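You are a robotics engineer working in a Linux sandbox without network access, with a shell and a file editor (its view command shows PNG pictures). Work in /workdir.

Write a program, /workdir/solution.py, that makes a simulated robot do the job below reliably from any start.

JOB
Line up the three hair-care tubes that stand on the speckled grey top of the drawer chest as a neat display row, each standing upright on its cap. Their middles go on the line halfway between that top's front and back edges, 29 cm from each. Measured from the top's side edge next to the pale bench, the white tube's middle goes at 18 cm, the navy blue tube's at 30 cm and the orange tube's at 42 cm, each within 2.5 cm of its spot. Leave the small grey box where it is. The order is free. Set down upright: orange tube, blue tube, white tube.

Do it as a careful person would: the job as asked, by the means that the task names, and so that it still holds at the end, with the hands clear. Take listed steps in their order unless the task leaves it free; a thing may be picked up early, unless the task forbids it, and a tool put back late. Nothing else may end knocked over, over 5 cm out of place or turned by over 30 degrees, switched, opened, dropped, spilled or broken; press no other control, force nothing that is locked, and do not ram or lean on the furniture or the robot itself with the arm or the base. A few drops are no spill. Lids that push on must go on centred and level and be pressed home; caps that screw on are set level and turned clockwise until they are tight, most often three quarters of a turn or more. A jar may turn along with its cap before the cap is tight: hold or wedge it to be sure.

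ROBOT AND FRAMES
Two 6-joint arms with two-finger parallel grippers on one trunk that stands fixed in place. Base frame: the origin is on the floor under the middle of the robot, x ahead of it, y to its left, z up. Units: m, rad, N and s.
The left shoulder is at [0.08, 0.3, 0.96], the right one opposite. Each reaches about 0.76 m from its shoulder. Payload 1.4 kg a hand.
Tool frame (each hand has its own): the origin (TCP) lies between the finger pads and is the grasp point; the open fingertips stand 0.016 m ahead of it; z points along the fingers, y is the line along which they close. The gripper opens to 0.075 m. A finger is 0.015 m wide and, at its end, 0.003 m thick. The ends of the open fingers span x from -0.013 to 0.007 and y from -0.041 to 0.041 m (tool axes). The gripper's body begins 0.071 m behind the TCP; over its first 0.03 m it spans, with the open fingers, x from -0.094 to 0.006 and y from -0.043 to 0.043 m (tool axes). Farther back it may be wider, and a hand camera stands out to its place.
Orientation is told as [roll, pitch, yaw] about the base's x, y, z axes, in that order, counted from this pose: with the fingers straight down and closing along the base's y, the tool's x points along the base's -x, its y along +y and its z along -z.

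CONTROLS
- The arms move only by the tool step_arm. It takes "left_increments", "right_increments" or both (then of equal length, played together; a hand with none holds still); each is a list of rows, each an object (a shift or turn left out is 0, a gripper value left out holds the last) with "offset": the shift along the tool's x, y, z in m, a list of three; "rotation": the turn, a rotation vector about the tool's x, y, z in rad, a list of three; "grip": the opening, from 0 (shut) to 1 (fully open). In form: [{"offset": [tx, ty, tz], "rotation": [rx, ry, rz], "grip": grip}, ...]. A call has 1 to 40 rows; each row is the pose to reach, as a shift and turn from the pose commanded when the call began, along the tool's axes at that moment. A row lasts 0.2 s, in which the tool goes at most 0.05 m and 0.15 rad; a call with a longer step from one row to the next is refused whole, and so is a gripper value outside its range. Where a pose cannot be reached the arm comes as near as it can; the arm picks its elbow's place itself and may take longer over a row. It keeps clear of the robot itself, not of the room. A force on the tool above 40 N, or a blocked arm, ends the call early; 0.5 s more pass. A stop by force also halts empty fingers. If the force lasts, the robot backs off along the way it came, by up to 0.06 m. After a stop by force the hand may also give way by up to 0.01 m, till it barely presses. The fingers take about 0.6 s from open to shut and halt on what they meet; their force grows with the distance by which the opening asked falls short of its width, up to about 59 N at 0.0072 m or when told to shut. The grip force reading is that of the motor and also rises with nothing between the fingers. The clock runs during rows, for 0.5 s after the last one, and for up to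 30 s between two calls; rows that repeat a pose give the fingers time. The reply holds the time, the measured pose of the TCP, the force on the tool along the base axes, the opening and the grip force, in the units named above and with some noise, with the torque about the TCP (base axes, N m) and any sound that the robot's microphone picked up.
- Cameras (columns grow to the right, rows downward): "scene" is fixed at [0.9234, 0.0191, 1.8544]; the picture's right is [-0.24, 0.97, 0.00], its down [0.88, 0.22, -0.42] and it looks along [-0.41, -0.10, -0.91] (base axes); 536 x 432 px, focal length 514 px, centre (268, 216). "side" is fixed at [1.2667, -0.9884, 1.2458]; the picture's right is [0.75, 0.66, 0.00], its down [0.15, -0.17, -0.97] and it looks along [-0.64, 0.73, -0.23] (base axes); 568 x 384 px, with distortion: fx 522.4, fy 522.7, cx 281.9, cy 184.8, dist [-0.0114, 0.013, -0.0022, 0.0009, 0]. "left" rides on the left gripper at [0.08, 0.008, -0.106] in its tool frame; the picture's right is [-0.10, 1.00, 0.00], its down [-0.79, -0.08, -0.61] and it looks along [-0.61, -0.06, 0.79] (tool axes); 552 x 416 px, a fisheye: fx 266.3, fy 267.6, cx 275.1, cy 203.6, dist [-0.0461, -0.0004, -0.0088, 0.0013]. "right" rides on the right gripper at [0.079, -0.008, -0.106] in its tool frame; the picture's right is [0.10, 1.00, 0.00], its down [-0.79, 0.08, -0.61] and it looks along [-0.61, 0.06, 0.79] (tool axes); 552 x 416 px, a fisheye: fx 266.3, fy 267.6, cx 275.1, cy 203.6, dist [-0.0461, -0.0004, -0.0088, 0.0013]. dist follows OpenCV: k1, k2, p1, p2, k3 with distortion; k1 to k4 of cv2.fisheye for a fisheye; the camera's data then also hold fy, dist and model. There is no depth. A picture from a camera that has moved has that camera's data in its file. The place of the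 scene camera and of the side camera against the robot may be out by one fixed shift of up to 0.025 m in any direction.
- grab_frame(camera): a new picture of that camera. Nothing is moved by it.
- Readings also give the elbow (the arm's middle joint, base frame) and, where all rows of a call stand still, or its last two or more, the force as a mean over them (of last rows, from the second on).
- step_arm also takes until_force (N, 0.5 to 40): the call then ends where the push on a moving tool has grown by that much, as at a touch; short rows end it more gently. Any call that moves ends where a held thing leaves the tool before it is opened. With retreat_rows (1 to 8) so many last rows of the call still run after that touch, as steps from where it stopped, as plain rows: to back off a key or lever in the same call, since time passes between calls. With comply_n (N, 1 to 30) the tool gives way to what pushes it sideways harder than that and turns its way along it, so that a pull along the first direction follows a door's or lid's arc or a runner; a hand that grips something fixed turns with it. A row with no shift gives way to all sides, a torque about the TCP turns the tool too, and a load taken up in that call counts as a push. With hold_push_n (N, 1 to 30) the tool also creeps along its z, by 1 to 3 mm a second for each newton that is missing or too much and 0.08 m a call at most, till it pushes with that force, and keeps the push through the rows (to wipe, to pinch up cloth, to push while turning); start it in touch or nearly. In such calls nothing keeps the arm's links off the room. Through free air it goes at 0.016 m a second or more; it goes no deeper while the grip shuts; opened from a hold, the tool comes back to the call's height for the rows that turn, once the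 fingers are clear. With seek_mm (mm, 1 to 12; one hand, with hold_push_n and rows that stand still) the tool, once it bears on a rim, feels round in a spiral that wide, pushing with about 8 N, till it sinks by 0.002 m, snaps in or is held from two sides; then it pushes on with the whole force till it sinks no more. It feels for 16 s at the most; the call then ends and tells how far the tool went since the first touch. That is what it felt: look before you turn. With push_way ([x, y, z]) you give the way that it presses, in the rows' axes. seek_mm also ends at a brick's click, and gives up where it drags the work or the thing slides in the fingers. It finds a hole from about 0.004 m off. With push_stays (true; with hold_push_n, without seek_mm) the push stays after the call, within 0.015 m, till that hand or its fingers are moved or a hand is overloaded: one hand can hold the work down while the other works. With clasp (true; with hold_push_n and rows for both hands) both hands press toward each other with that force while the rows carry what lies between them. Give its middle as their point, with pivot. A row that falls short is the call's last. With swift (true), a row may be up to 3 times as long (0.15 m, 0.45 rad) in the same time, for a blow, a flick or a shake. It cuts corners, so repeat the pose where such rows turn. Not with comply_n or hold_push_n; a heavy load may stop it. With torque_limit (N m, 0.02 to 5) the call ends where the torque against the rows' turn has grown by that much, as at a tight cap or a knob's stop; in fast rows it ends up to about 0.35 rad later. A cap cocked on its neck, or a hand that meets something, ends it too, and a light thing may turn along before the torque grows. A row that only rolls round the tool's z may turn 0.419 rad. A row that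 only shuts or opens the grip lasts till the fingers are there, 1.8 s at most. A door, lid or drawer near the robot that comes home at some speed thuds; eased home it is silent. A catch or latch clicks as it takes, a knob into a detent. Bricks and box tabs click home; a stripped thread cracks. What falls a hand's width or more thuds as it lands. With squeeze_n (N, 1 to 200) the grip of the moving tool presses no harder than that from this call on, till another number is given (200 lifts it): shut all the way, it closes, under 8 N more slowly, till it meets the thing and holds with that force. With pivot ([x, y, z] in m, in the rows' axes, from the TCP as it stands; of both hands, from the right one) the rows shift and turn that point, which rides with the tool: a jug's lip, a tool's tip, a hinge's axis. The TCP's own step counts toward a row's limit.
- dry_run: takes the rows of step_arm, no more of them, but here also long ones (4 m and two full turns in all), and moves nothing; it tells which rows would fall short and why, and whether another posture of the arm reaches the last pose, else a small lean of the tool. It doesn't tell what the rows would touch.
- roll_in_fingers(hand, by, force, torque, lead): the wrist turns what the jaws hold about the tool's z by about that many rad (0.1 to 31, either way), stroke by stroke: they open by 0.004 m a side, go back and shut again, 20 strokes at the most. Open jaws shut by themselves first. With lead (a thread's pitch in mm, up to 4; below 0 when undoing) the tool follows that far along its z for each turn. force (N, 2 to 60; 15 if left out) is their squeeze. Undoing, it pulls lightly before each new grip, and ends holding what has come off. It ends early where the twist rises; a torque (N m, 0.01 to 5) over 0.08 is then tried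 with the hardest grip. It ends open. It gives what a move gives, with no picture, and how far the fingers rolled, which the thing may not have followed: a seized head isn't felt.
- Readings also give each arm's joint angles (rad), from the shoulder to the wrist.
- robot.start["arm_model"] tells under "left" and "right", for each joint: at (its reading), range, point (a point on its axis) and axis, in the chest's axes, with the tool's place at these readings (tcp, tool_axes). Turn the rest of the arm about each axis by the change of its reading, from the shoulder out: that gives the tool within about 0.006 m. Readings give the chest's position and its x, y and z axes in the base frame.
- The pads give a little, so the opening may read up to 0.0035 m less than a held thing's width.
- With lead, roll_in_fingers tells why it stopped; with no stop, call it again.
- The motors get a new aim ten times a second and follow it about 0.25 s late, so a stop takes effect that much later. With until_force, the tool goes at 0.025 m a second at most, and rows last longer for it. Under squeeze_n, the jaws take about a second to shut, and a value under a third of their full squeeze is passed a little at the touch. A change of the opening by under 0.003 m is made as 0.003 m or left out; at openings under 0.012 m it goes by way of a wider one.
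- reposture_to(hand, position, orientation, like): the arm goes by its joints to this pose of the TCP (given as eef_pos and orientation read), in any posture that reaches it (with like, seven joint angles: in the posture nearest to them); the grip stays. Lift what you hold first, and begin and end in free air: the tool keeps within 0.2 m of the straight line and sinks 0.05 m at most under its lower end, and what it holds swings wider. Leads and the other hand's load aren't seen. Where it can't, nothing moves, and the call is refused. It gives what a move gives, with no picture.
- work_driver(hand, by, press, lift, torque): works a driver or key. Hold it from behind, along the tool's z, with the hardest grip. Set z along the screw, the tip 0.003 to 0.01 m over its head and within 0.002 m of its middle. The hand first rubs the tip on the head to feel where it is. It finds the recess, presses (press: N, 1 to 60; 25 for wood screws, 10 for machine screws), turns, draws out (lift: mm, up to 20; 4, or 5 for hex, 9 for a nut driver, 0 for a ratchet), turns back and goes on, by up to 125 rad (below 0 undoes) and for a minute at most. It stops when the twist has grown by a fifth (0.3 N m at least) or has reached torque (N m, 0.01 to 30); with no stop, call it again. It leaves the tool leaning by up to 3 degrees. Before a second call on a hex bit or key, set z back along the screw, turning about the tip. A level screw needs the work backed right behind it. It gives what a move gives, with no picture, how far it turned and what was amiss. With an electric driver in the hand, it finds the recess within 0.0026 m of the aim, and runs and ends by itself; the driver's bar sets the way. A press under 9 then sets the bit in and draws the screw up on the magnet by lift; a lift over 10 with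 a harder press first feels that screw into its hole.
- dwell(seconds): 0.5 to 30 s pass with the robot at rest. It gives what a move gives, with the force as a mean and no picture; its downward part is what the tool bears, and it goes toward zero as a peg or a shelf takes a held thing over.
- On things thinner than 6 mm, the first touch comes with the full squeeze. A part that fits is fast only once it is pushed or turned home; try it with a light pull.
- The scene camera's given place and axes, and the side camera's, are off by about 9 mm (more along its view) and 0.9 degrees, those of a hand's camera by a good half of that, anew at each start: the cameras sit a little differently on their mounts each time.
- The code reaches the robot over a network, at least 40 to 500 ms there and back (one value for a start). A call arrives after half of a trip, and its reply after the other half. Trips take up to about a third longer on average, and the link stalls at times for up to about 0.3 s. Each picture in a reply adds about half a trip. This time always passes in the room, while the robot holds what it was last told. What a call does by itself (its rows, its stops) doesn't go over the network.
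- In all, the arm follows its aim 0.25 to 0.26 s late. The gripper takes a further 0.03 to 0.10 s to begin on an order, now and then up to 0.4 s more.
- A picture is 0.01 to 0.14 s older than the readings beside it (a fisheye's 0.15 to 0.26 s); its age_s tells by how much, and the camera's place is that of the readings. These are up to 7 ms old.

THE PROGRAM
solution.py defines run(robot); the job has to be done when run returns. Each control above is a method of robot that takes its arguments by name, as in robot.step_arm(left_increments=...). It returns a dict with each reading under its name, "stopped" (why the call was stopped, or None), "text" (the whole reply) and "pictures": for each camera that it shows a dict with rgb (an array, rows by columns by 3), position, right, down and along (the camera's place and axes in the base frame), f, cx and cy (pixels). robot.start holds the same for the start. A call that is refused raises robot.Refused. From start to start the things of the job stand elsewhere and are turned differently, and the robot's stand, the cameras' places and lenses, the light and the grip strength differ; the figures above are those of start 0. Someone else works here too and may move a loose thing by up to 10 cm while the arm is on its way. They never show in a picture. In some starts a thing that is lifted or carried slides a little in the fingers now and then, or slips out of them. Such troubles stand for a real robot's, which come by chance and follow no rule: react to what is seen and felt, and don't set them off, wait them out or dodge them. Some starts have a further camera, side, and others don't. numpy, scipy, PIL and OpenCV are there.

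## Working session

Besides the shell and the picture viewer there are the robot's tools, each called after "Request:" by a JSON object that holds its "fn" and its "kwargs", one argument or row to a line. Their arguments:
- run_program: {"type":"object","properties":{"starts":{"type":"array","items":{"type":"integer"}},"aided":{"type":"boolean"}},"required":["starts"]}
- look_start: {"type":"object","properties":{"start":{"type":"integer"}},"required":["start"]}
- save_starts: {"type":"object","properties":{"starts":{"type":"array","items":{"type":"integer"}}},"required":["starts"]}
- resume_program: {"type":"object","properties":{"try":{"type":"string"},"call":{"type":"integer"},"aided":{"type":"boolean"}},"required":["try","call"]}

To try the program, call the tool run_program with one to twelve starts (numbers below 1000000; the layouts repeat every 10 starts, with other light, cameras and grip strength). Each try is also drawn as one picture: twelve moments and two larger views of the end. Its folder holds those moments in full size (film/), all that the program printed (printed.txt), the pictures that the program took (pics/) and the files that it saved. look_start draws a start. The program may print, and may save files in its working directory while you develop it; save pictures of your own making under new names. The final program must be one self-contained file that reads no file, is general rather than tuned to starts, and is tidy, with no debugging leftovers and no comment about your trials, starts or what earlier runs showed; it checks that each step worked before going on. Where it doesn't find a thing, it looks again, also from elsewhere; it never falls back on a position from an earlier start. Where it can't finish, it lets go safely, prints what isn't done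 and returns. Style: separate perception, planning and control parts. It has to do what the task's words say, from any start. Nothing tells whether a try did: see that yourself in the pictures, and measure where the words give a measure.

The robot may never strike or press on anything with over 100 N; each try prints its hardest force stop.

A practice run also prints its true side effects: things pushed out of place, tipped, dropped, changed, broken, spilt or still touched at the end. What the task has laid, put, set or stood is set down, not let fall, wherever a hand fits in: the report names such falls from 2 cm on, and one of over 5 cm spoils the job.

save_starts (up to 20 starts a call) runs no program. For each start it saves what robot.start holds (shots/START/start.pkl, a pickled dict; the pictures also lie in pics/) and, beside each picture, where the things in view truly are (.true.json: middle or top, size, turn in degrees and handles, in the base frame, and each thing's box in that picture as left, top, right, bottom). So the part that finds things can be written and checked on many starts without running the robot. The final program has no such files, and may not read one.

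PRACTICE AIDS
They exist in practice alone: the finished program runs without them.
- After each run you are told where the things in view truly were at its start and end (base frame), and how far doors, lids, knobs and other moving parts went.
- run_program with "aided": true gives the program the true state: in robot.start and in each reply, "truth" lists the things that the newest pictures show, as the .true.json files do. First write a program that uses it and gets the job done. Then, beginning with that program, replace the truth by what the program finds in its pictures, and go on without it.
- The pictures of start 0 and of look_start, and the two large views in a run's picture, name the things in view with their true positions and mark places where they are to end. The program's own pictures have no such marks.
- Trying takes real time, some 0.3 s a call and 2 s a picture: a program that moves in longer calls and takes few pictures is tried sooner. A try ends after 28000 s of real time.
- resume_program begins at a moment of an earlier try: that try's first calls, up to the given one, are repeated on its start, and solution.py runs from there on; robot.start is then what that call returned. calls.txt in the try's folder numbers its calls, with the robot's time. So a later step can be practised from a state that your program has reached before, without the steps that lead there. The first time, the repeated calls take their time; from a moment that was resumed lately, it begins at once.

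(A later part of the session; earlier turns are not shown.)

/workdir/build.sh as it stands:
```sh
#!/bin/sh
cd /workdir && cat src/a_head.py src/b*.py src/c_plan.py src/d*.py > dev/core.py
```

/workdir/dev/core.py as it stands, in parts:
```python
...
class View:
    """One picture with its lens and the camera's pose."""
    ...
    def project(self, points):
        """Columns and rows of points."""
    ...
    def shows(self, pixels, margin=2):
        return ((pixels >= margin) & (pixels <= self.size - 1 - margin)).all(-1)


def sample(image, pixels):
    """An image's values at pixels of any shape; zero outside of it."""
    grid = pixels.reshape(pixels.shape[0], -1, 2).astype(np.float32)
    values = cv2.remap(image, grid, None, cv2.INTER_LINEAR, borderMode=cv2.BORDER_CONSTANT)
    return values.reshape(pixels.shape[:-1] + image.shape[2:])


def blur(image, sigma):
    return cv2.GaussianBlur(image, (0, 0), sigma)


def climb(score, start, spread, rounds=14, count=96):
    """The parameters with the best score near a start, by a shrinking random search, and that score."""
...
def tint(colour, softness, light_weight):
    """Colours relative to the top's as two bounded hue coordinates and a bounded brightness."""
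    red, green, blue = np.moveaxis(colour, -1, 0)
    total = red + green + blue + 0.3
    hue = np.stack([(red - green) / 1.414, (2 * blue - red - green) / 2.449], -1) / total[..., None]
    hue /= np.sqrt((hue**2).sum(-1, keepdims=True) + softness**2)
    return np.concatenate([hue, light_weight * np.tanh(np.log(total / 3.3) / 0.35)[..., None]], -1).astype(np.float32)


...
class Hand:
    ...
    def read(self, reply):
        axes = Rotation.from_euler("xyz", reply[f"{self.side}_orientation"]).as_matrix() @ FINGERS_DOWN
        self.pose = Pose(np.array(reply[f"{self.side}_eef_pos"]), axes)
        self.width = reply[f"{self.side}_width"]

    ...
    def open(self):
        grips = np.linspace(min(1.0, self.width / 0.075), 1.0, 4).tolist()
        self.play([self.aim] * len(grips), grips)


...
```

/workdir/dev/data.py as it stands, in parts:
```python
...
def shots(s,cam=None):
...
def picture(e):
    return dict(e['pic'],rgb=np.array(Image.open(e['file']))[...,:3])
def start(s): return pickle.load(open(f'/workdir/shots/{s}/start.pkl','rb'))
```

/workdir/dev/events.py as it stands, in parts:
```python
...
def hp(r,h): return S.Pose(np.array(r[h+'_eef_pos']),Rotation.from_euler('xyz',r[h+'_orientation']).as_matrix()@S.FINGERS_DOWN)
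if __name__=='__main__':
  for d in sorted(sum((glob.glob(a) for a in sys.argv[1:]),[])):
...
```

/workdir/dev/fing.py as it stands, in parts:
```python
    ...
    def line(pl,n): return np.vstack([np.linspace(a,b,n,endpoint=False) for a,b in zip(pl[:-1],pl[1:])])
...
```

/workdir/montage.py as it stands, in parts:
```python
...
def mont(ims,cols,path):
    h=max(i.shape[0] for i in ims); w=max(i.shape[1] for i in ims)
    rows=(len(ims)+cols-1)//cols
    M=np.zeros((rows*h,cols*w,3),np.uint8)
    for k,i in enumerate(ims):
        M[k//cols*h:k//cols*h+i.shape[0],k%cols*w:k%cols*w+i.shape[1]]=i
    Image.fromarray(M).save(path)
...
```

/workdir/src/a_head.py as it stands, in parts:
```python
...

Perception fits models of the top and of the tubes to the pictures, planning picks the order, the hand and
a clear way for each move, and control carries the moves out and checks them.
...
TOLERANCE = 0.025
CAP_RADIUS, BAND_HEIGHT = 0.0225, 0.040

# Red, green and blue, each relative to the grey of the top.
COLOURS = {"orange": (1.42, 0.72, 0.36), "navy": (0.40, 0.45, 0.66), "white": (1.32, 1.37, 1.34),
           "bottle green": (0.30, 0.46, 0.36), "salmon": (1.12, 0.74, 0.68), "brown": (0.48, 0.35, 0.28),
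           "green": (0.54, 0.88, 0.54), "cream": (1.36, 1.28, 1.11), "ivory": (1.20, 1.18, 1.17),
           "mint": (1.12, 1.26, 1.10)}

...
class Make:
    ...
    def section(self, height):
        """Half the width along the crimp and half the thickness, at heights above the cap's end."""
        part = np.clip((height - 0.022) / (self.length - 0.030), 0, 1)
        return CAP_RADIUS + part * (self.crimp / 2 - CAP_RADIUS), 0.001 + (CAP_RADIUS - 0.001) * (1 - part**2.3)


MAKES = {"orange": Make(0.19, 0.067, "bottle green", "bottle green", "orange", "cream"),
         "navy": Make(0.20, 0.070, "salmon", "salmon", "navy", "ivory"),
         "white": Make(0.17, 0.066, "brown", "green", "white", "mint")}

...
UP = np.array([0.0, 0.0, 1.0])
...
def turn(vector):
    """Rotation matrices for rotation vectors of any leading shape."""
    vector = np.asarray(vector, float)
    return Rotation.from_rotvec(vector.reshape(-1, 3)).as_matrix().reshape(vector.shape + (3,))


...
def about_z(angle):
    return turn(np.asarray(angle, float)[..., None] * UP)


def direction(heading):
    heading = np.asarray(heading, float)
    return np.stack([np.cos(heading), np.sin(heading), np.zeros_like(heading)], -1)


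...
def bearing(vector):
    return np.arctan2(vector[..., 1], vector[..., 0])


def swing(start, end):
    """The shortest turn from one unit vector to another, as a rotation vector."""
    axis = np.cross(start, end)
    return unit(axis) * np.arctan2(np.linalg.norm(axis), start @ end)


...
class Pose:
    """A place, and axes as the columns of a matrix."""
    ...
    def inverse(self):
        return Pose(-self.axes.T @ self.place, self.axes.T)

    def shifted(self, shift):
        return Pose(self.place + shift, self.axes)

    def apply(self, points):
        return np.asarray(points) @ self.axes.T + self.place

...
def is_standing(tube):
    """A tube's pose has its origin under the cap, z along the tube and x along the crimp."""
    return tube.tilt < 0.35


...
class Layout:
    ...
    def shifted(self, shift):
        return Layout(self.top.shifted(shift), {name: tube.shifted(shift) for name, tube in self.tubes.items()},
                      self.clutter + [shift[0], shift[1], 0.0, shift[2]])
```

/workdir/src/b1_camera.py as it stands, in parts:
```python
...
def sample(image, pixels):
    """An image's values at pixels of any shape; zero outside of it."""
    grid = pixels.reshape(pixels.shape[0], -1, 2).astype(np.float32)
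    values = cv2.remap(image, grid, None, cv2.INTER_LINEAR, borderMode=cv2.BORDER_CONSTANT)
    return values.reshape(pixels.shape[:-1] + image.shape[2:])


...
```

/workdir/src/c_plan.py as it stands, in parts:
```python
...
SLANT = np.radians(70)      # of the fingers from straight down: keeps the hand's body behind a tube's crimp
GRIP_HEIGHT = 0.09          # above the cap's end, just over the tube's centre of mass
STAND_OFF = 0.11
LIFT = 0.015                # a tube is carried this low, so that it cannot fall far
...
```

View /workdir/pics/v1.png

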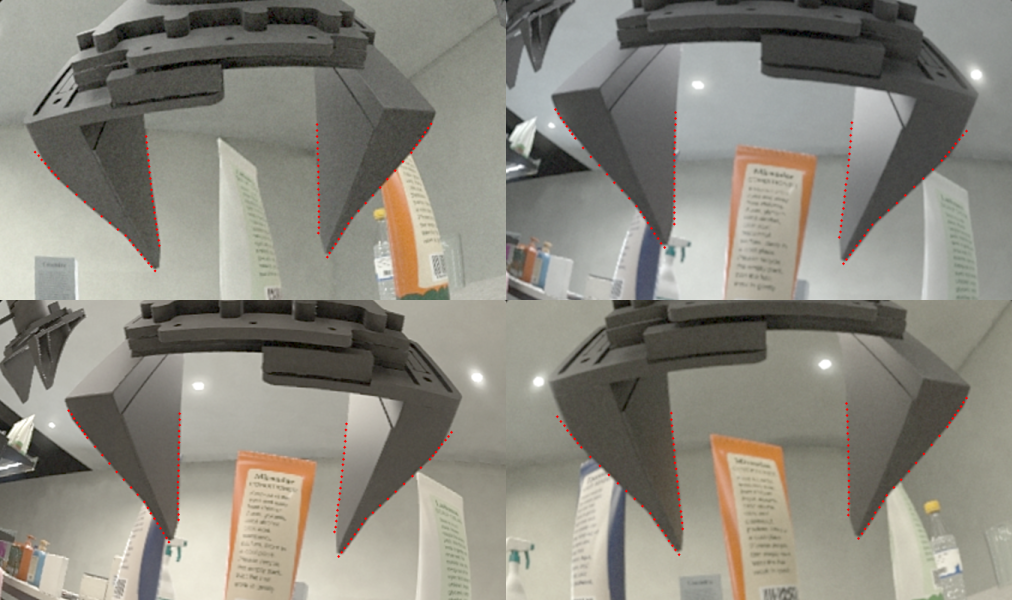

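```bash
cd /workdir && cat > src/b3_tube.py <<'E'


def relative_colours(view, top, smooth):
    """A picture divided by the top's own colour: a robust fit of a constant, or of a smooth quadratic."""
    def terms(pixels):
        u, v = np.moveaxis(pixels / view.size - 0.5, -1, 0)
        return np.stack([np.ones_like(u)] + ([u, v, u * u, u * v, v * v] if smooth else []), -1)

    pixels = view.project(top.apply(np.mgrid[-0.27:0.27:40j, -0.28:0.28:40j, :1].reshape(3, -1).T))
    pixels = pixels[view.shows(pixels)]
    if len(pixels) < 100:
        return np.ones_like(view.rgb)
    colours = np.log(sample(blur(view.rgb, 1.5), pixels) + 1)
    fitted = np.median(colours, 0)
    for scale in 0.25, 0.15, 0.08, 0.08:
        weight = 1 / (1 + ((colours - fitted)**2).sum(-1, keepdims=True) / (3 * scale**2))
        factors = np.linalg.lstsq(weight * terms(pixels), weight * colours, rcond=None)[0]
        fitted = terms(pixels) @ factors
    everywhere = np.mgrid[:view.size[0], :view.size[1]].T
    grey = np.exp(np.clip(terms(everywhere) @ factors, fitted.min(0), fitted.max(0)))
    return ((blur(view.rgb, 0.6) + 1) / grey).astype(np.float32)


def tint(colour, softness, light_weight):
    """Colours relative to the top's as two bounded hue coordinates and a bounded brightness."""
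    red, green, blue = np.moveaxis(colour, -1, 0)
    total = red + green + blue + 0.3
    hue = np.stack([(red - green) / 1.414, (2 * blue - red - green) / 2.449], -1) / total[..., None]
    hue /= np.sqrt((hue**2).sum(-1, keepdims=True) + softness**2)
    return np.concatenate([hue, light_weight * np.tanh(np.log(total / 3.3) / 0.35)[..., None]], -1).astype(np.float32)


@dataclass(frozen=True)
class Skin:
    """A thing's surface as small patches: their middles, their areas as outward vectors, and their colours."""
    points: np.ndarray
    areas: np.ndarray
    colours: np.ndarray


def tube_skin(make, rows, columns, up_to=None):
    lower = np.linspace(0, BAND_HEIGHT, 2 * max(1, rows // 6) + 1)
    heights = np.r_[lower, np.linspace(BAND_HEIGHT, up_to or make.length, rows + 1)[1:]][:, None]
    corners = make.surface(heights, np.linspace(0, 2 * np.pi, columns + 1))
    areas = np.cross(corners[1:, 1:] - corners[:-1, :-1], corners[1:, :-1] - corners[:-1, 1:]) / 2
    points = (corners[1:, 1:] + corners[:-1, :-1] + corners[1:, :-1] + corners[:-1, 1:]).reshape(-1, 3) / 4
    x, y, z = points.T
    along = (z - BAND_HEIGHT) / (make.length - BAND_HEIGHT)
    parts = [(z < BAND_HEIGHT / 2, make.cap), (z < BAND_HEIGHT, make.band),
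             ((y < 0) & (np.hypot(x / 0.022, (along - 0.45) / 0.275) < 1), make.label),
             ((y < 0) & (np.hypot(x / 0.016, (along - 0.795) / 0.07) < 1), make.band),
             ((y > 0) & (np.abs(x) < 0.0205) & (along > 0.02) & (along < 0.91), make.label)]
    colours = np.select([where[:, None] for where, _ in parts], [np.array(COLOURS[name]) for _, name in parts],
                        np.array(COLOURS[make.body]))
    return Skin(points, areas.reshape(-1, 3), colours)


def box_skin(cells):
    steps = (np.arange(cells) + 0.5) / cells - 0.5
    face = np.stack(np.broadcast_arrays(steps[:, None], steps, 0.5), -1).reshape(-1, 3)
    faces = [(side * np.roll(face, k, 1), side * np.roll(UP, k)) for k in range(3) for side in (1, -1)]
    points = np.vstack([(patches + UP / 2) * BOX_SIZE for patches, _ in faces])
    areas = np.repeat([normal * BOX_SIZE.prod() / BOX_SIZE for _, normal in faces], cells**2, 0) / cells**2
    return Skin(points, areas, np.tile(COLOURS["blue grey"], (len(points), 1)))


@dataclass(frozen=True)
class Model:
    """How a thing is matched: its skins, its ways to rest with the yaws to try, and the settings of its tint."""
    fine: Skin
    rough: Skin
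    postures: tuple
    style: tuple


STANDING = Pose(np.zeros(3), np.eye(3))
LYING = [Pose(np.array([-0.09, 0, CAP_RADIUS]), turn([0, np.pi / 2 + 0.04, 0]) @ about_z(side * np.pi / 2))
         for side in (1, -1)]
MODELS = {name: Model(tube_skin(make, 24, 28), tube_skin(make, 7, 8),
                      ((STANDING, 6), (LYING[0], 16), (LYING[1], 16)), (0.05, 0.5)) for name, make in MAKES.items()}
MODELS["box"] = Model(box_skin(10), box_skin(3), ((STANDING, 3),), (0.02, 0.0))


@dataclass(frozen=True)
class Match:
    """Likeness is near 1 where a thing is seen and near 0 where it is not; the score also grows with its size."""
    pose: Pose
    score: float
    likeness: float


class Matcher:
    """Rates poses of a thing by how much of a picture's colours its skin explains."""

    def __init__(self, view, colours, style):
        self.view, self.style = view, style
        self.tints = {0.0: tint(colours, *style)}

    def rate(self, skin, places, axes, sigma=0.0):
        """Score and likeness of each pose, in the picture blurred by sigma."""
        if sigma not in self.tints:
            self.tints[sigma] = blur(self.tints[0.0], sigma)
        camera = ((self.view.pose.place - places)[:, None] @ axes)[:, 0]
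        facing = np.maximum(camera @ skin.areas.T - (skin.points * skin.areas).sum(-1), 0)
        square = (camera**2).sum(-1)[:, None] - 2 * camera @ skin.points.T + (skin.points**2).sum(-1)
        pixel_count = facing / (square * np.sqrt(square)) * self.view.focal.prod()
        seen = sample(self.tints[sigma], self.view.project(places[:, None] + skin.points @ np.swapaxes(axes, 1, 2)))
        expected = tint(skin.colours, *self.style)
        expected_power = pixel_count @ (expected**2).sum(-1) + 1e-9
        seen_power = np.maximum((pixel_count * (seen**2).sum(-1)).sum(-1), 0.4 * expected_power)
        strength = (pixel_count * (seen * expected).sum(-1)).sum(-1) / np.sqrt(expected_power)
        likeness = strength / np.sqrt(seen_power)
        return strength * likeness**2, likeness

    def match(self, skin, pose):
        score, likeness = self.rate(skin, pose.place[None], pose.axes[None])
        return Match(pose, float(score[0]), float(likeness[0]))


class TopSearch:
    """Finds things that rest on the top in one picture. What has been found is painted out for the next."""
    CLEAR = 0.72

    def __init__(self, view, top):
        self.view, self.top = view, top
        self.colours = relative_colours(view, top, smooth=True)

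    def resting(self, posture, spots):
        """Places and axes of a thing at spots (x, y, yaw)."""
        spin = about_z(spots[:, 2])
        return spots * [1, 1, 0] + self.top.place[2] * UP + spin @ posture.place, spin @ posture.axes

    def refine(self, matcher, model, posture, spot):
        for sigma, spread in (2.0, [0.005, 0.005, 0.15]), (0.0, [0.002, 0.002, 0.08]):
            spot, _ = climb(lambda spots: matcher.rate(model.fine, *self.resting(posture, spots), sigma)[0],
                            spot, spread, rounds=5, count=40)
        places, axes = self.resting(posture, spot[None])
        return matcher.match(model.fine, Pose(places[0], axes[0]))

    def anywhere(self, matcher, model, posture, turns):
        """The best match of a posture, out of several peaks of a rough search of the whole top."""
        grid = self.top.apply(np.mgrid[-0.29:0.29:0.013, -0.30:0.30:0.013, :1].reshape(3, -1).T)[:, :2]
        layers = [np.c_[grid, np.full(len(grid), yaw)] for yaw in np.arange(turns) * 2 * np.pi / turns]
        scores = np.concatenate([matcher.rate(model.rough, *self.resting(posture, spots), 2.0)[0] for spots in layers])
        spots, matches = np.vstack(layers), []
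        for _ in range(4):
            peak = spots[scores.argmax()]
            scores[np.linalg.norm(spots[:, :2] - peak[:2], axis=1) < 0.04] = -np.inf
            near = np.mgrid[-0.012:0.013:0.006, -0.012:0.013:0.006, :2 * np.pi:np.pi / 12].reshape(3, -1).T + peak
            spot = near[matcher.rate(model.fine, *self.resting(posture, near), 2.0)[0].argmax()]
            matches.append(self.refine(matcher, model, posture, spot))
            if matches[-1].likeness > self.CLEAR:
                break
        return max(matches, key=lambda match: match.score)

    def find(self, name, expected=None):
        """The best match of a thing. One where it is expected is kept unless another is far better."""
        model = MODELS[name]
        matcher, best = Matcher(self.view, self.colours, model.style), None
        if expected and is_standing(expected):
            best = self.refine(matcher, model, STANDING, np.r_[expected.place[:2], bearing(expected.axes[:, 0])])
        bar = 1.3 * best.score if best else -np.inf
        for posture, turns in model.postures:
            if best and best.likeness > self.CLEAR:
                break
            match = self.anywhere(matcher, model, posture, turns)
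            if match.score > bar:
                best, bar = match, match.score
        return best

    def paint_out(self, name, pose):
        hull = cv2.convexHull(self.view.project(pose.apply(MODELS[name].fine.points)).round().astype(np.int32))
        cv2.fillConvexPoly(self.colours, hull, (1.0, 1.0, 1.0))
        cv2.polylines(self.colours, [hull], True, (1.0, 1.0, 1.0), 3)
E
cat > src/b4_close.py <<'E'


def finger_outline():
    """Points on the outline of the open fingers as the hand camera sees it, and the way out of the finger at each."""
    outer = [(0.007, 0.0388, 0.013), (0.007, 0.0433, -0.015), (0.007, 0.0574, -0.048), (0.007, 0.0605, -0.058)]
    inner = [(-0.006, 0.0375, 0.013), (-0.0215, 0.0375, -0.0085), (-0.037, 0.0375, -0.030)]
    lines = [np.linspace(line[:-1], line[1:], 8, endpoint=False).reshape(-1, 3) for line in (outer, inner)]
    points, outward = np.vstack(lines), np.repeat([[0, 1, 0], [0, -1, 0]], [len(line) for line in lines], 0)
    return np.vstack([points, points * [1, -1, 1]]), np.vstack([outward, -outward])


def mount_error(view, tool):
    """How far the open fingers lie from where the camera's given place puts them, along the tool's axes."""
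    light = np.log(blur(view.rgb.mean(-1), 0.8) + 8)
    points, outward = finger_outline()

    def contrast(shifts, gap):
        outside, inside = (sample(light, view.project(tool.apply(points + way * outward + shifts[:, None])))
                           for way in (gap, -gap))
        return np.tanh((outside - inside) / 0.5).mean(-1) - 0.004 * ((shifts / 0.005)**2).sum(-1)

    shift, _ = climb(lambda shifts: contrast(shifts, 0.003), np.zeros(3), [0.006] * 3, rounds=8)
    return climb(lambda shifts: contrast(shifts, 0.0007), shift, [0.0015] * 3, rounds=8)


class CloseFit:
    """Fits the lower half of a tube, which the gripper neither hides nor shades, to a hand camera's picture."""
    HEIGHT = 0.095
    SKINS = {name: tube_skin(make, 30, 32, up_to=0.095) for name, make in MAKES.items()}

    def __init__(self, view, top, name):
        self.view, self.make, self.skin = view, MAKES[name], self.SKINS[name]
        colours = relative_colours(view, top, smooth=False)
        self.matcher = Matcher(view, colours, STYLE)
        slope = cv2.Sobel(blur(np.log(colours + 0.1), 0.8), cv2.CV_32F, 1, 0) / 8
        self.edges = np.tanh(np.linalg.norm(slope, axis=-1) / EDGE)

    def outline(self, places, axes):
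        """How strong the picture's edges are along both sides of the tube."""
        heights = np.linspace(0.003, self.HEIGHT, 24)
        wide, thick = self.make.section(heights)
        camera = ((self.view.pose.place - places)[:, None] @ axes)
        u, v = camera[..., 0] / wide, camera[..., 1] / thick
        aside = np.arccos(1 / np.maximum(np.hypot(u, v), 1))
        sides = np.hstack([self.make.surface(heights, np.arctan2(v, u) + way * aside) for way in (-1, 1)])
        return sample(self.edges, self.view.project(places[:, None] + sides @ np.swapaxes(axes, 1, 2))).mean(-1)

    def fit(self, guess, shift_doubt, turn_doubt):
        """The match near a guess, which may be off by about a shift (base axes) and a turn about the grip."""
        pivot, doubt = guess.apply(GRIP_HEIGHT * UP), np.r_[shift_doubt, turn_doubt]

        def poses(changes):
            axes = turn(changes[:, 3:]) @ guess.axes
            return pivot + changes[:, :3] - GRIP_HEIGHT * axes[..., 2], axes

        def score(changes, sigma, edge_weight):
            colour = self.matcher.rate(self.skin, *poses(changes), sigma)[0]
            return (KC * np.log(np.maximum(colour, 0) + 1) + edge_weight * self.outline(*poses(changes))
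                    - 0.5 * ((changes / doubt)**2).sum(-1))

        tries = np.random.default_rng(0).uniform(-2, 2, (400, 6)) * doubt * [1, 1, 1, 0.5, 0.5, 0]
        options = []
        for guess in guess, guess @ Pose(np.zeros(3), about_z(np.pi)):
            scores = score(tries, 5.0, 0)
            options.append((scores.max(), tries[scores.argmax()], guess))
        _, change, guess = max(options, key=lambda option: option[0])
        change, _ = climb(lambda changes: score(changes, 2.5, 0), change, np.minimum(doubt, [0.01] * 3 + [0.1] * 3), 8, 64)
        change, _ = climb(lambda changes: score(changes, 1.0, KE), change, [0.002] * 3 + [0.025] * 3, 10, 96)
        places, axes = poses(change[None])
        self.edge = float(self.outline(places, axes)[0])
        return self.matcher.match(self.skin, Pose(places[0], axes[0]))


STYLE, EDGE, KC, KE = (0.08, 0.0), 0.15, 100, 100
E
python - <<'E'
import re
p='/workdir/src/a_head.py'; s=open(p).read()
s=s.replace('''"mint": (1.12, 1.26, 1.10)}''','''"mint": (1.12, 1.26, 1.10), "blue grey": (0.92, 0.98, 1.04)}''')
s=s.replace('''CAP_RADIUS, BAND_HEIGHT = 0.0225, 0.040
''','''CAP_RADIUS, BAND_HEIGHT = 0.0225, 0.040
GRIP_HEIGHT = 0.09          # above the cap's end, just over a tube's centre of mass
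BOX_SIZE = np.array([0.066, 0.040, 0.128])
''')
s=s.replace('''(1 - part**2.3)
''','''(1 - part**2.3)

    def surface(self, height, angle):
        wide, thick = self.section(height)
        return np.stack(np.broadcast_arrays(wide * np.cos(angle), thick * np.sin(angle), height), -1)
''')
open(p,'w').write(s)
p='/workdir/src/c_plan.py'; s=open(p).read()
s=s.replace('''GRIP_HEIGHT = 0.09          # above the cap's end, just over the tube's centre of mass
''','')
open(p,'w').write(s)
E
./build.sh
cat > dev/t_close.py <<'E'
from data import *
import cv2,time
def cases(s):
    st=start(s); E=shots(s,('left','right')); shift={}
    for k,e in enumerate(E):
        side=e['cam']; m0=hp(st,side).inverse()@S.View(st['pictures'][side]).pose
        v=S.View(picture(e)); tool=v.pose@m0.inverse()
        if e['reading'][side+'_width']>.073: shift[side],f=S.mount_error(v,tool)
        v.pose=v.pose.shifted(-tool.axes@shift[side])
        if k%6==0: name=min(e['tubes'],key=lambda n:np.linalg.norm(e['tubes'][n].apply([0,0,.09])-tool.place-.11*S.direction(S.bearing(tool.axes[:,2]))))
        yield k,e,v,tool,name,shift[side],f
def draw(v,F,pose):
    im=np.clip((v.rgb/255.)**.7*290,0,255).astype(np.uint8).copy()
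    cam=pose.inverse().apply(v.pose.place); h=np.linspace(0,F.make.length,25); w,t=F.make.section(h); u,vv=cam[0]/w,cam[1]/t
    P=[F.make.surface(h,np.arctan2(vv,u)+sg*np.arccos(1/np.hypot(u,vv))) for sg in(1,-1)]+[F.make.surface(z,np.arctan2(vv[0],u[0])+np.linspace(-1.4,1.4,9)) for z in(0,.04)]
    for p in v.project(pose.apply(np.vstack(P))): cv2.circle(im,tuple(p.round().astype(int)),1,(255,0,255),-1)
    return im[::-1,::-1][40:,176:376]
if __name__=='__main__':
  R=[]; rng=np.random.default_rng(1); ims={}
  for s in map(int,sys.argv[2:]):
    for k,e,v,tool,name,sh,f in cases(s):
        if k%6 not in (0,1,2,4): continue
        t=time.time(); T=e['tubes'][name]; F=S.CloseFit(v,S.Pose(e['top'],np.eye(3)),name); d=.018 if k%6==0 else .007
        g=S.Pose(T.place+np.r_[rng.uniform(-1.7*d,1.7*d,2),0],S.about_z(rng.normal()*.08+np.pi*rng.integers(2))@T.axes)
        m=F.fit(g,[d,d,.01],[.06,.06,.1]); A=S.about_z(S.bearing(tool.axes[:,2]))
        err=(m.pose.apply([0,0,.09])-T.apply([0,0,.09]))@A*1e3; lean=np.degrees(S.swing(T.axes[:,2],m.pose.axes[:,2])@A)
        loc=(m.pose.apply([0,0,.09])-tool.place)@A*1e3
        R.append((s,k,'onw'.index(name[0]),*err,*lean[:2],*loc,m.likeness,F.edge,f,*sh*1e3,time.time()-t)); ims[s,k]=draw(v,F,m.pose)
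  pickle.dump((np.array(R),ims),open(sys.argv[1],'wb'))
E
cat > dev/r_close.py <<'E'
from data import *
(A,a),(B,b)=(pickle.load(open(f'/tmp/{n}.pkl','rb')) for n in 'ab'); R=np.vstack([A,B]); ims={**a,**b}
np.set_printoptions(precision=2)
print('err(fwd,left,up) lean(roll,pitch) loc(fwd,left,up) like edge fing shift time')
for ph in 0,1,2,4:
    r=R[R[:,1]%6==ph][:,3:]; print(ph,len(r),'mean',r.mean(0)[:11],'\n     sd',r.std(0)[:11],'min',r[:,8:11].min(0))
for c in range(3):
    r=R[(R[:,1]%6==2)&(R[:,2]==c)][:,3:]; print('onw'[c],r.mean(0)[:10],'\n  ',r.std(0)[:10])
print(R[:,-1].mean())
if len(sys.argv)>1:
    w=R[np.argsort(eval(sys.argv[1]))[:12]]; print(w[:,:14]); mont([ims[int(r[0]),int(r[1])] for r in w],6,'pics/v1.png')
E
(python dev/t_close.py /tmp/a.pkl 0 1 2 3 4 5 6 7 8 9 &  python dev/t_close.py /tmp/b.pkl 10 11 12 13 14 15 16 17 18 19; wait); python dev/r_close.py 'R[:,11]'
```

```text
err(fwd,left,up) lean(roll,pitch) loc(fwd,left,up) like edge fing shift time
0 64 mean [  5.61  -0.33   6.92  -0.44  -0.65 115.25  -0.3    6.2    0.92   0.78   0.67] 
     sd [ 4.49  5.24 11.83  2.23  1.85  4.55  5.19 12.6   0.02  0.06  0.07] min [0.88 0.67 0.5 ]
1 64 mean [ 4.65  0.15  6.57 -0.64  0.01 49.16  0.22  9.57  0.93  0.74  0.69] 
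     sd [ 2.96  5.    9.82  2.24  2.03  3.32  5.28 10.18  0.02  0.07  0.07] min [0.88 0.58 0.52]
2 64 mean [ 2.5   0.33  6.74 -0.74 -0.45  2.81  0.27  3.58  0.92  0.77  0.69] 
     sd [4.17 4.85 8.27 2.16 2.39 4.9  1.23 8.6  0.03 0.08 0.07] min [0.81 0.51 0.52]
4 64 mean [ 1.4   0.46  7.76 -0.7  -0.75  2.25  0.26  3.6   0.91  0.78  0.69] 
     sd [3.09 3.44 8.09 1.91 2.56 3.72 1.05 8.95 0.05 0.07 0.07] min [0.61 0.61 0.52]
o [ 1.22  1.23  5.49  0.29 -1.1   1.44  0.65  3.19  0.92  0.83] 
   [2.78 2.74 5.26 2.15 1.23 3.36 1.03 5.23 0.02 0.05]
n [ 3.78 -0.27  5.23 -0.88  0.48  3.77 -0.72  1.5   0.89  0.72] 
   [4.71 3.04 8.46 2.24 2.53 4.45 1.2  9.53 0.04 0.07]
w [ 2.75 -0.15  9.75 -1.84 -0.62  3.48  0.79  6.13  0.94  0.74] 
   [ 4.54  7.44 10.05  1.39  2.94  6.31  0.85 10.09  0.03  0.07]
0.753909538500011
[[ 12.    22.     1.     2.13   2.25  17.64  -1.89   0.51   1.86   1.31   4.35   0.61   0.81   0.69]
 [  8.    16.     2.     2.6    7.35  -9.32  -1.59  -6.54   0.37   0.86 -25.05   0.77   0.61   0.7 ]
 [  8.    10.     1.     3.38  10.36  -6.75  -0.37  -0.38   3.88   1.73 -16.38   0.8    0.69   0.66]
 [  8.    14.     2.    -8.21  15.97  -4.35  -2.83  -9.72  -7.46   2.72 -20.15   0.81   0.55   0.7 ]
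 [  8.     8.     1.     2.18   4.78  -7.41   0.4   -2.15   1.97   1.01 -16.01   0.81   0.73   0.66]
 [ 15.    10.     1.     3.99  -1.07   1.61   1.05  -7.22   3.62  -0.89  -5.35   0.82   0.67   0.65]
 [ 11.    10.     1.    -2.9    0.73   5.75  -4.35  -2.77  -0.94  -1.51  -7.7    0.84   0.7    0.6 ]
 [  1.    10.     1.     0.55  -0.77   4.49  -4.11   1.28   2.25  -0.63   2.02   0.85   0.82   0.66]
 [ 18.     8.     1.     5.85   5.24  -8.44   0.46   1.31   4.94   0.56 -11.04   0.85   0.81   0.68]
 [ 18.    10.     1.     7.43   9.36  -6.98   0.51   1.     5.09   1.08 -10.71   0.85   0.66   0.68]
 [ 15.     8.     1.    17.52  -0.52  -5.55  -2.04  -1.82  16.66  -3.93  -8.99   0.85   0.51   0.65]
 [ 11.     8.     1.    -2.27  -1.68   3.89  -4.77  -4.95  -0.14  -1.74  -7.6    0.85   0.62   0.6 ]]
```

View /workdir/pics/v1.png

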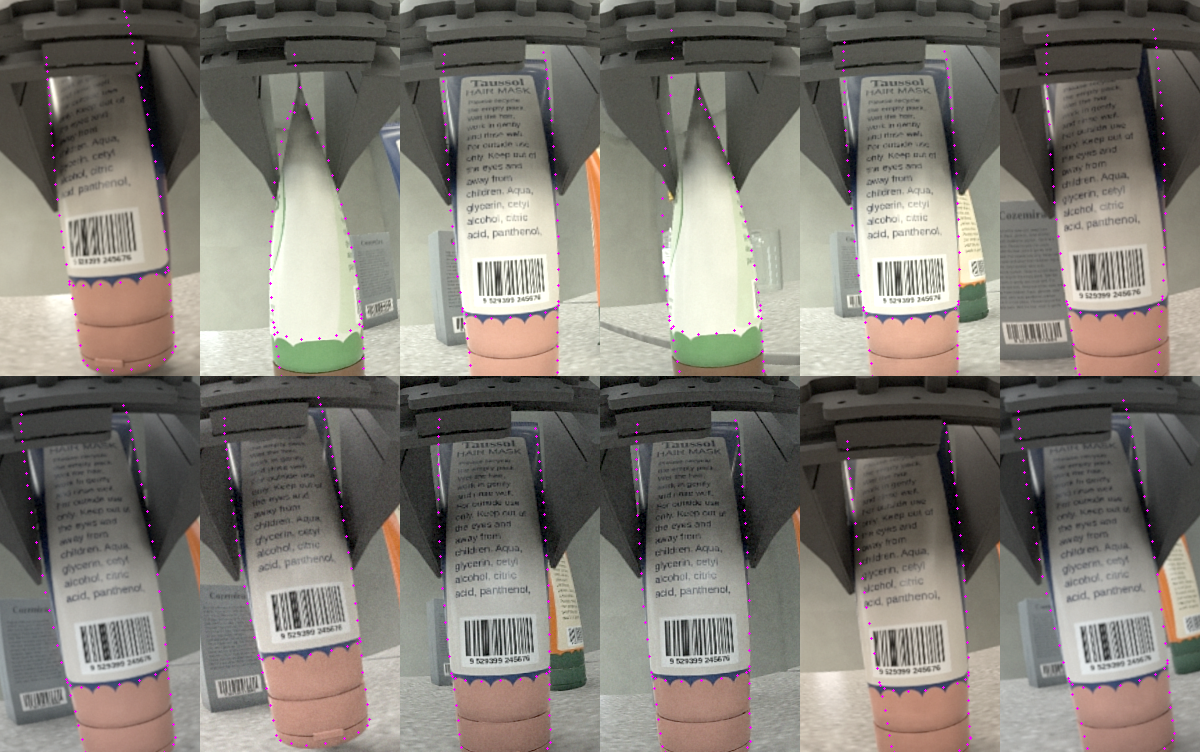

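```bash
cd /workdir && sed -i 's/borderMode=cv2.BORDER_CONSTANT/borderMode=cv2.BORDER_REPLICATE/; s/"""An image.s values at pixels of any shape; zero outside of it."""/"""An image'"'"'s values at pixels of any shape; its border goes on outside of it."""/' src/b1_camera.py && ./build.sh
python - <<'E'
p='/workdir/dev/t_close.py'; s=open(p).read()
s=s.replace("*sh*1e3,time.time()-t))","*(tool.inverse().apply(m.pose.place)*1e3),*np.degrees(m.pose.axes[:,2]@tool.axes),time.time()-t))")
s=s.replace("if __name__=='__main__':","if __name__=='__main__':\n  exec(os.environ.get('SET',''))")
open(p,'w').write(s)
p='/workdir/dev/r_close.py'; s=open(p).read()
s=s.replace("print(R[:,-1].mean())","d=R[R[:,1]%6==4][:,14:20]-R[R[:,1]%6==2][:,14:20]; print('in hand change sd',d.std(0),'median',np.median(np.abs(d),0),'max',np.abs(d).max(0),R[:,-1].mean())")
s=s.replace("for c in range(3):","for c in []:")
open(p,'w').write(s)
E
cat > dev/close.sh <<'E'
export SET="$1"
(python dev/t_close.py /tmp/a.pkl 0 1 2 3 4 5 6 7 8 9 &  python dev/t_close.py /tmp/b.pkl 10 11 12 13 14 15 16 17 18 19; wait); python dev/r_close.py $2
E
bash dev/close.sh ""; bash dev/close.sh "S.KE=200;S.EDGE=.1"
```

```text
err(fwd,left,up) lean(roll,pitch) loc(fwd,left,up) like edge fing shift time
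0 64 mean [  5.61  -0.33   6.92  -0.44  -0.65 115.25  -0.3    6.2    0.92   0.78   0.67] 
     sd [ 4.49  5.24 11.83  2.23  1.85  4.55  5.19 12.6   0.02  0.06  0.07] min [0.88 0.67 0.5 ]
1 64 mean [ 4.65  0.15  6.57 -0.64  0.01 49.16  0.22  9.57  0.93  0.74  0.69] 
     sd [ 2.96  5.    9.82  2.24  2.03  3.32  5.28 10.18  0.02  0.07  0.07] min [0.88 0.58 0.52]
2 64 mean [ 2.46  0.38  6.66 -0.65  0.12  2.77  0.32  3.49  0.92  0.77  0.69] 
     sd [3.49 4.82 8.34 2.11 1.92 4.45 1.24 8.77 0.03 0.07 0.07] min [0.87 0.55 0.52]
4 64 mean [ 1.53  0.45  7.66 -0.67 -0.22  2.38  0.25  3.49  0.92  0.79  0.69] 
     sd [3.11 3.48 8.18 1.87 2.26 3.67 1.13 9.1  0.05 0.07 0.07] min [0.61 0.63 0.52]
in hand change sd [1.35 0.87 2.27 0.75 0.83 2.13] median [0.83 0.23 0.99 0.49 0.31 1.47] max [4.9  3.92 9.21 2.38 3.5  6.89] 0.8353071343153715
err(fwd,left,up) lean(roll,pitch) loc(fwd,left,up) like edge fing shift time
0 64 mean [  5.51  -0.43   6.87  -0.36  -0.5  115.15  -0.4    6.14   0.92   0.87   0.67] 
     sd [ 4.72  5.27 11.76  2.2   1.85  4.87  5.22 12.48  0.02  0.04  0.07] min [0.88 0.79 0.5 ]
1 64 mean [ 4.8   0.05  6.63 -0.55 -0.02 49.31  0.12  9.63  0.92  0.84  0.69] 
     sd [ 3.01  4.97  9.84  2.35  2.05  3.11  5.23 10.14  0.02  0.06  0.07] min [0.88 0.71 0.52]
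2 64 mean [ 2.61  0.22  6.67 -0.54  0.27  2.92  0.16  3.5   0.92  0.87  0.69] 
     sd [3.3  4.86 8.32 2.13 1.98 4.2  1.24 8.78 0.03 0.05 0.07] min [0.87 0.64 0.52]
4 64 mean [ 1.63  0.43  7.77 -0.67 -0.17  2.49  0.23  3.61  0.92  0.88  0.69] 
     sd [2.92 3.39 8.05 1.87 2.12 3.63 1.07 8.97 0.05 0.05 0.07] min [0.61 0.75 0.52]
in hand change sd [1.49 0.94 2.62 0.69 0.94 1.98] median [0.8  0.32 1.48 0.44 0.31 1.15] max [ 4.6   4.04 10.79  1.94  3.54  6.47] 0.8990784622728825
```

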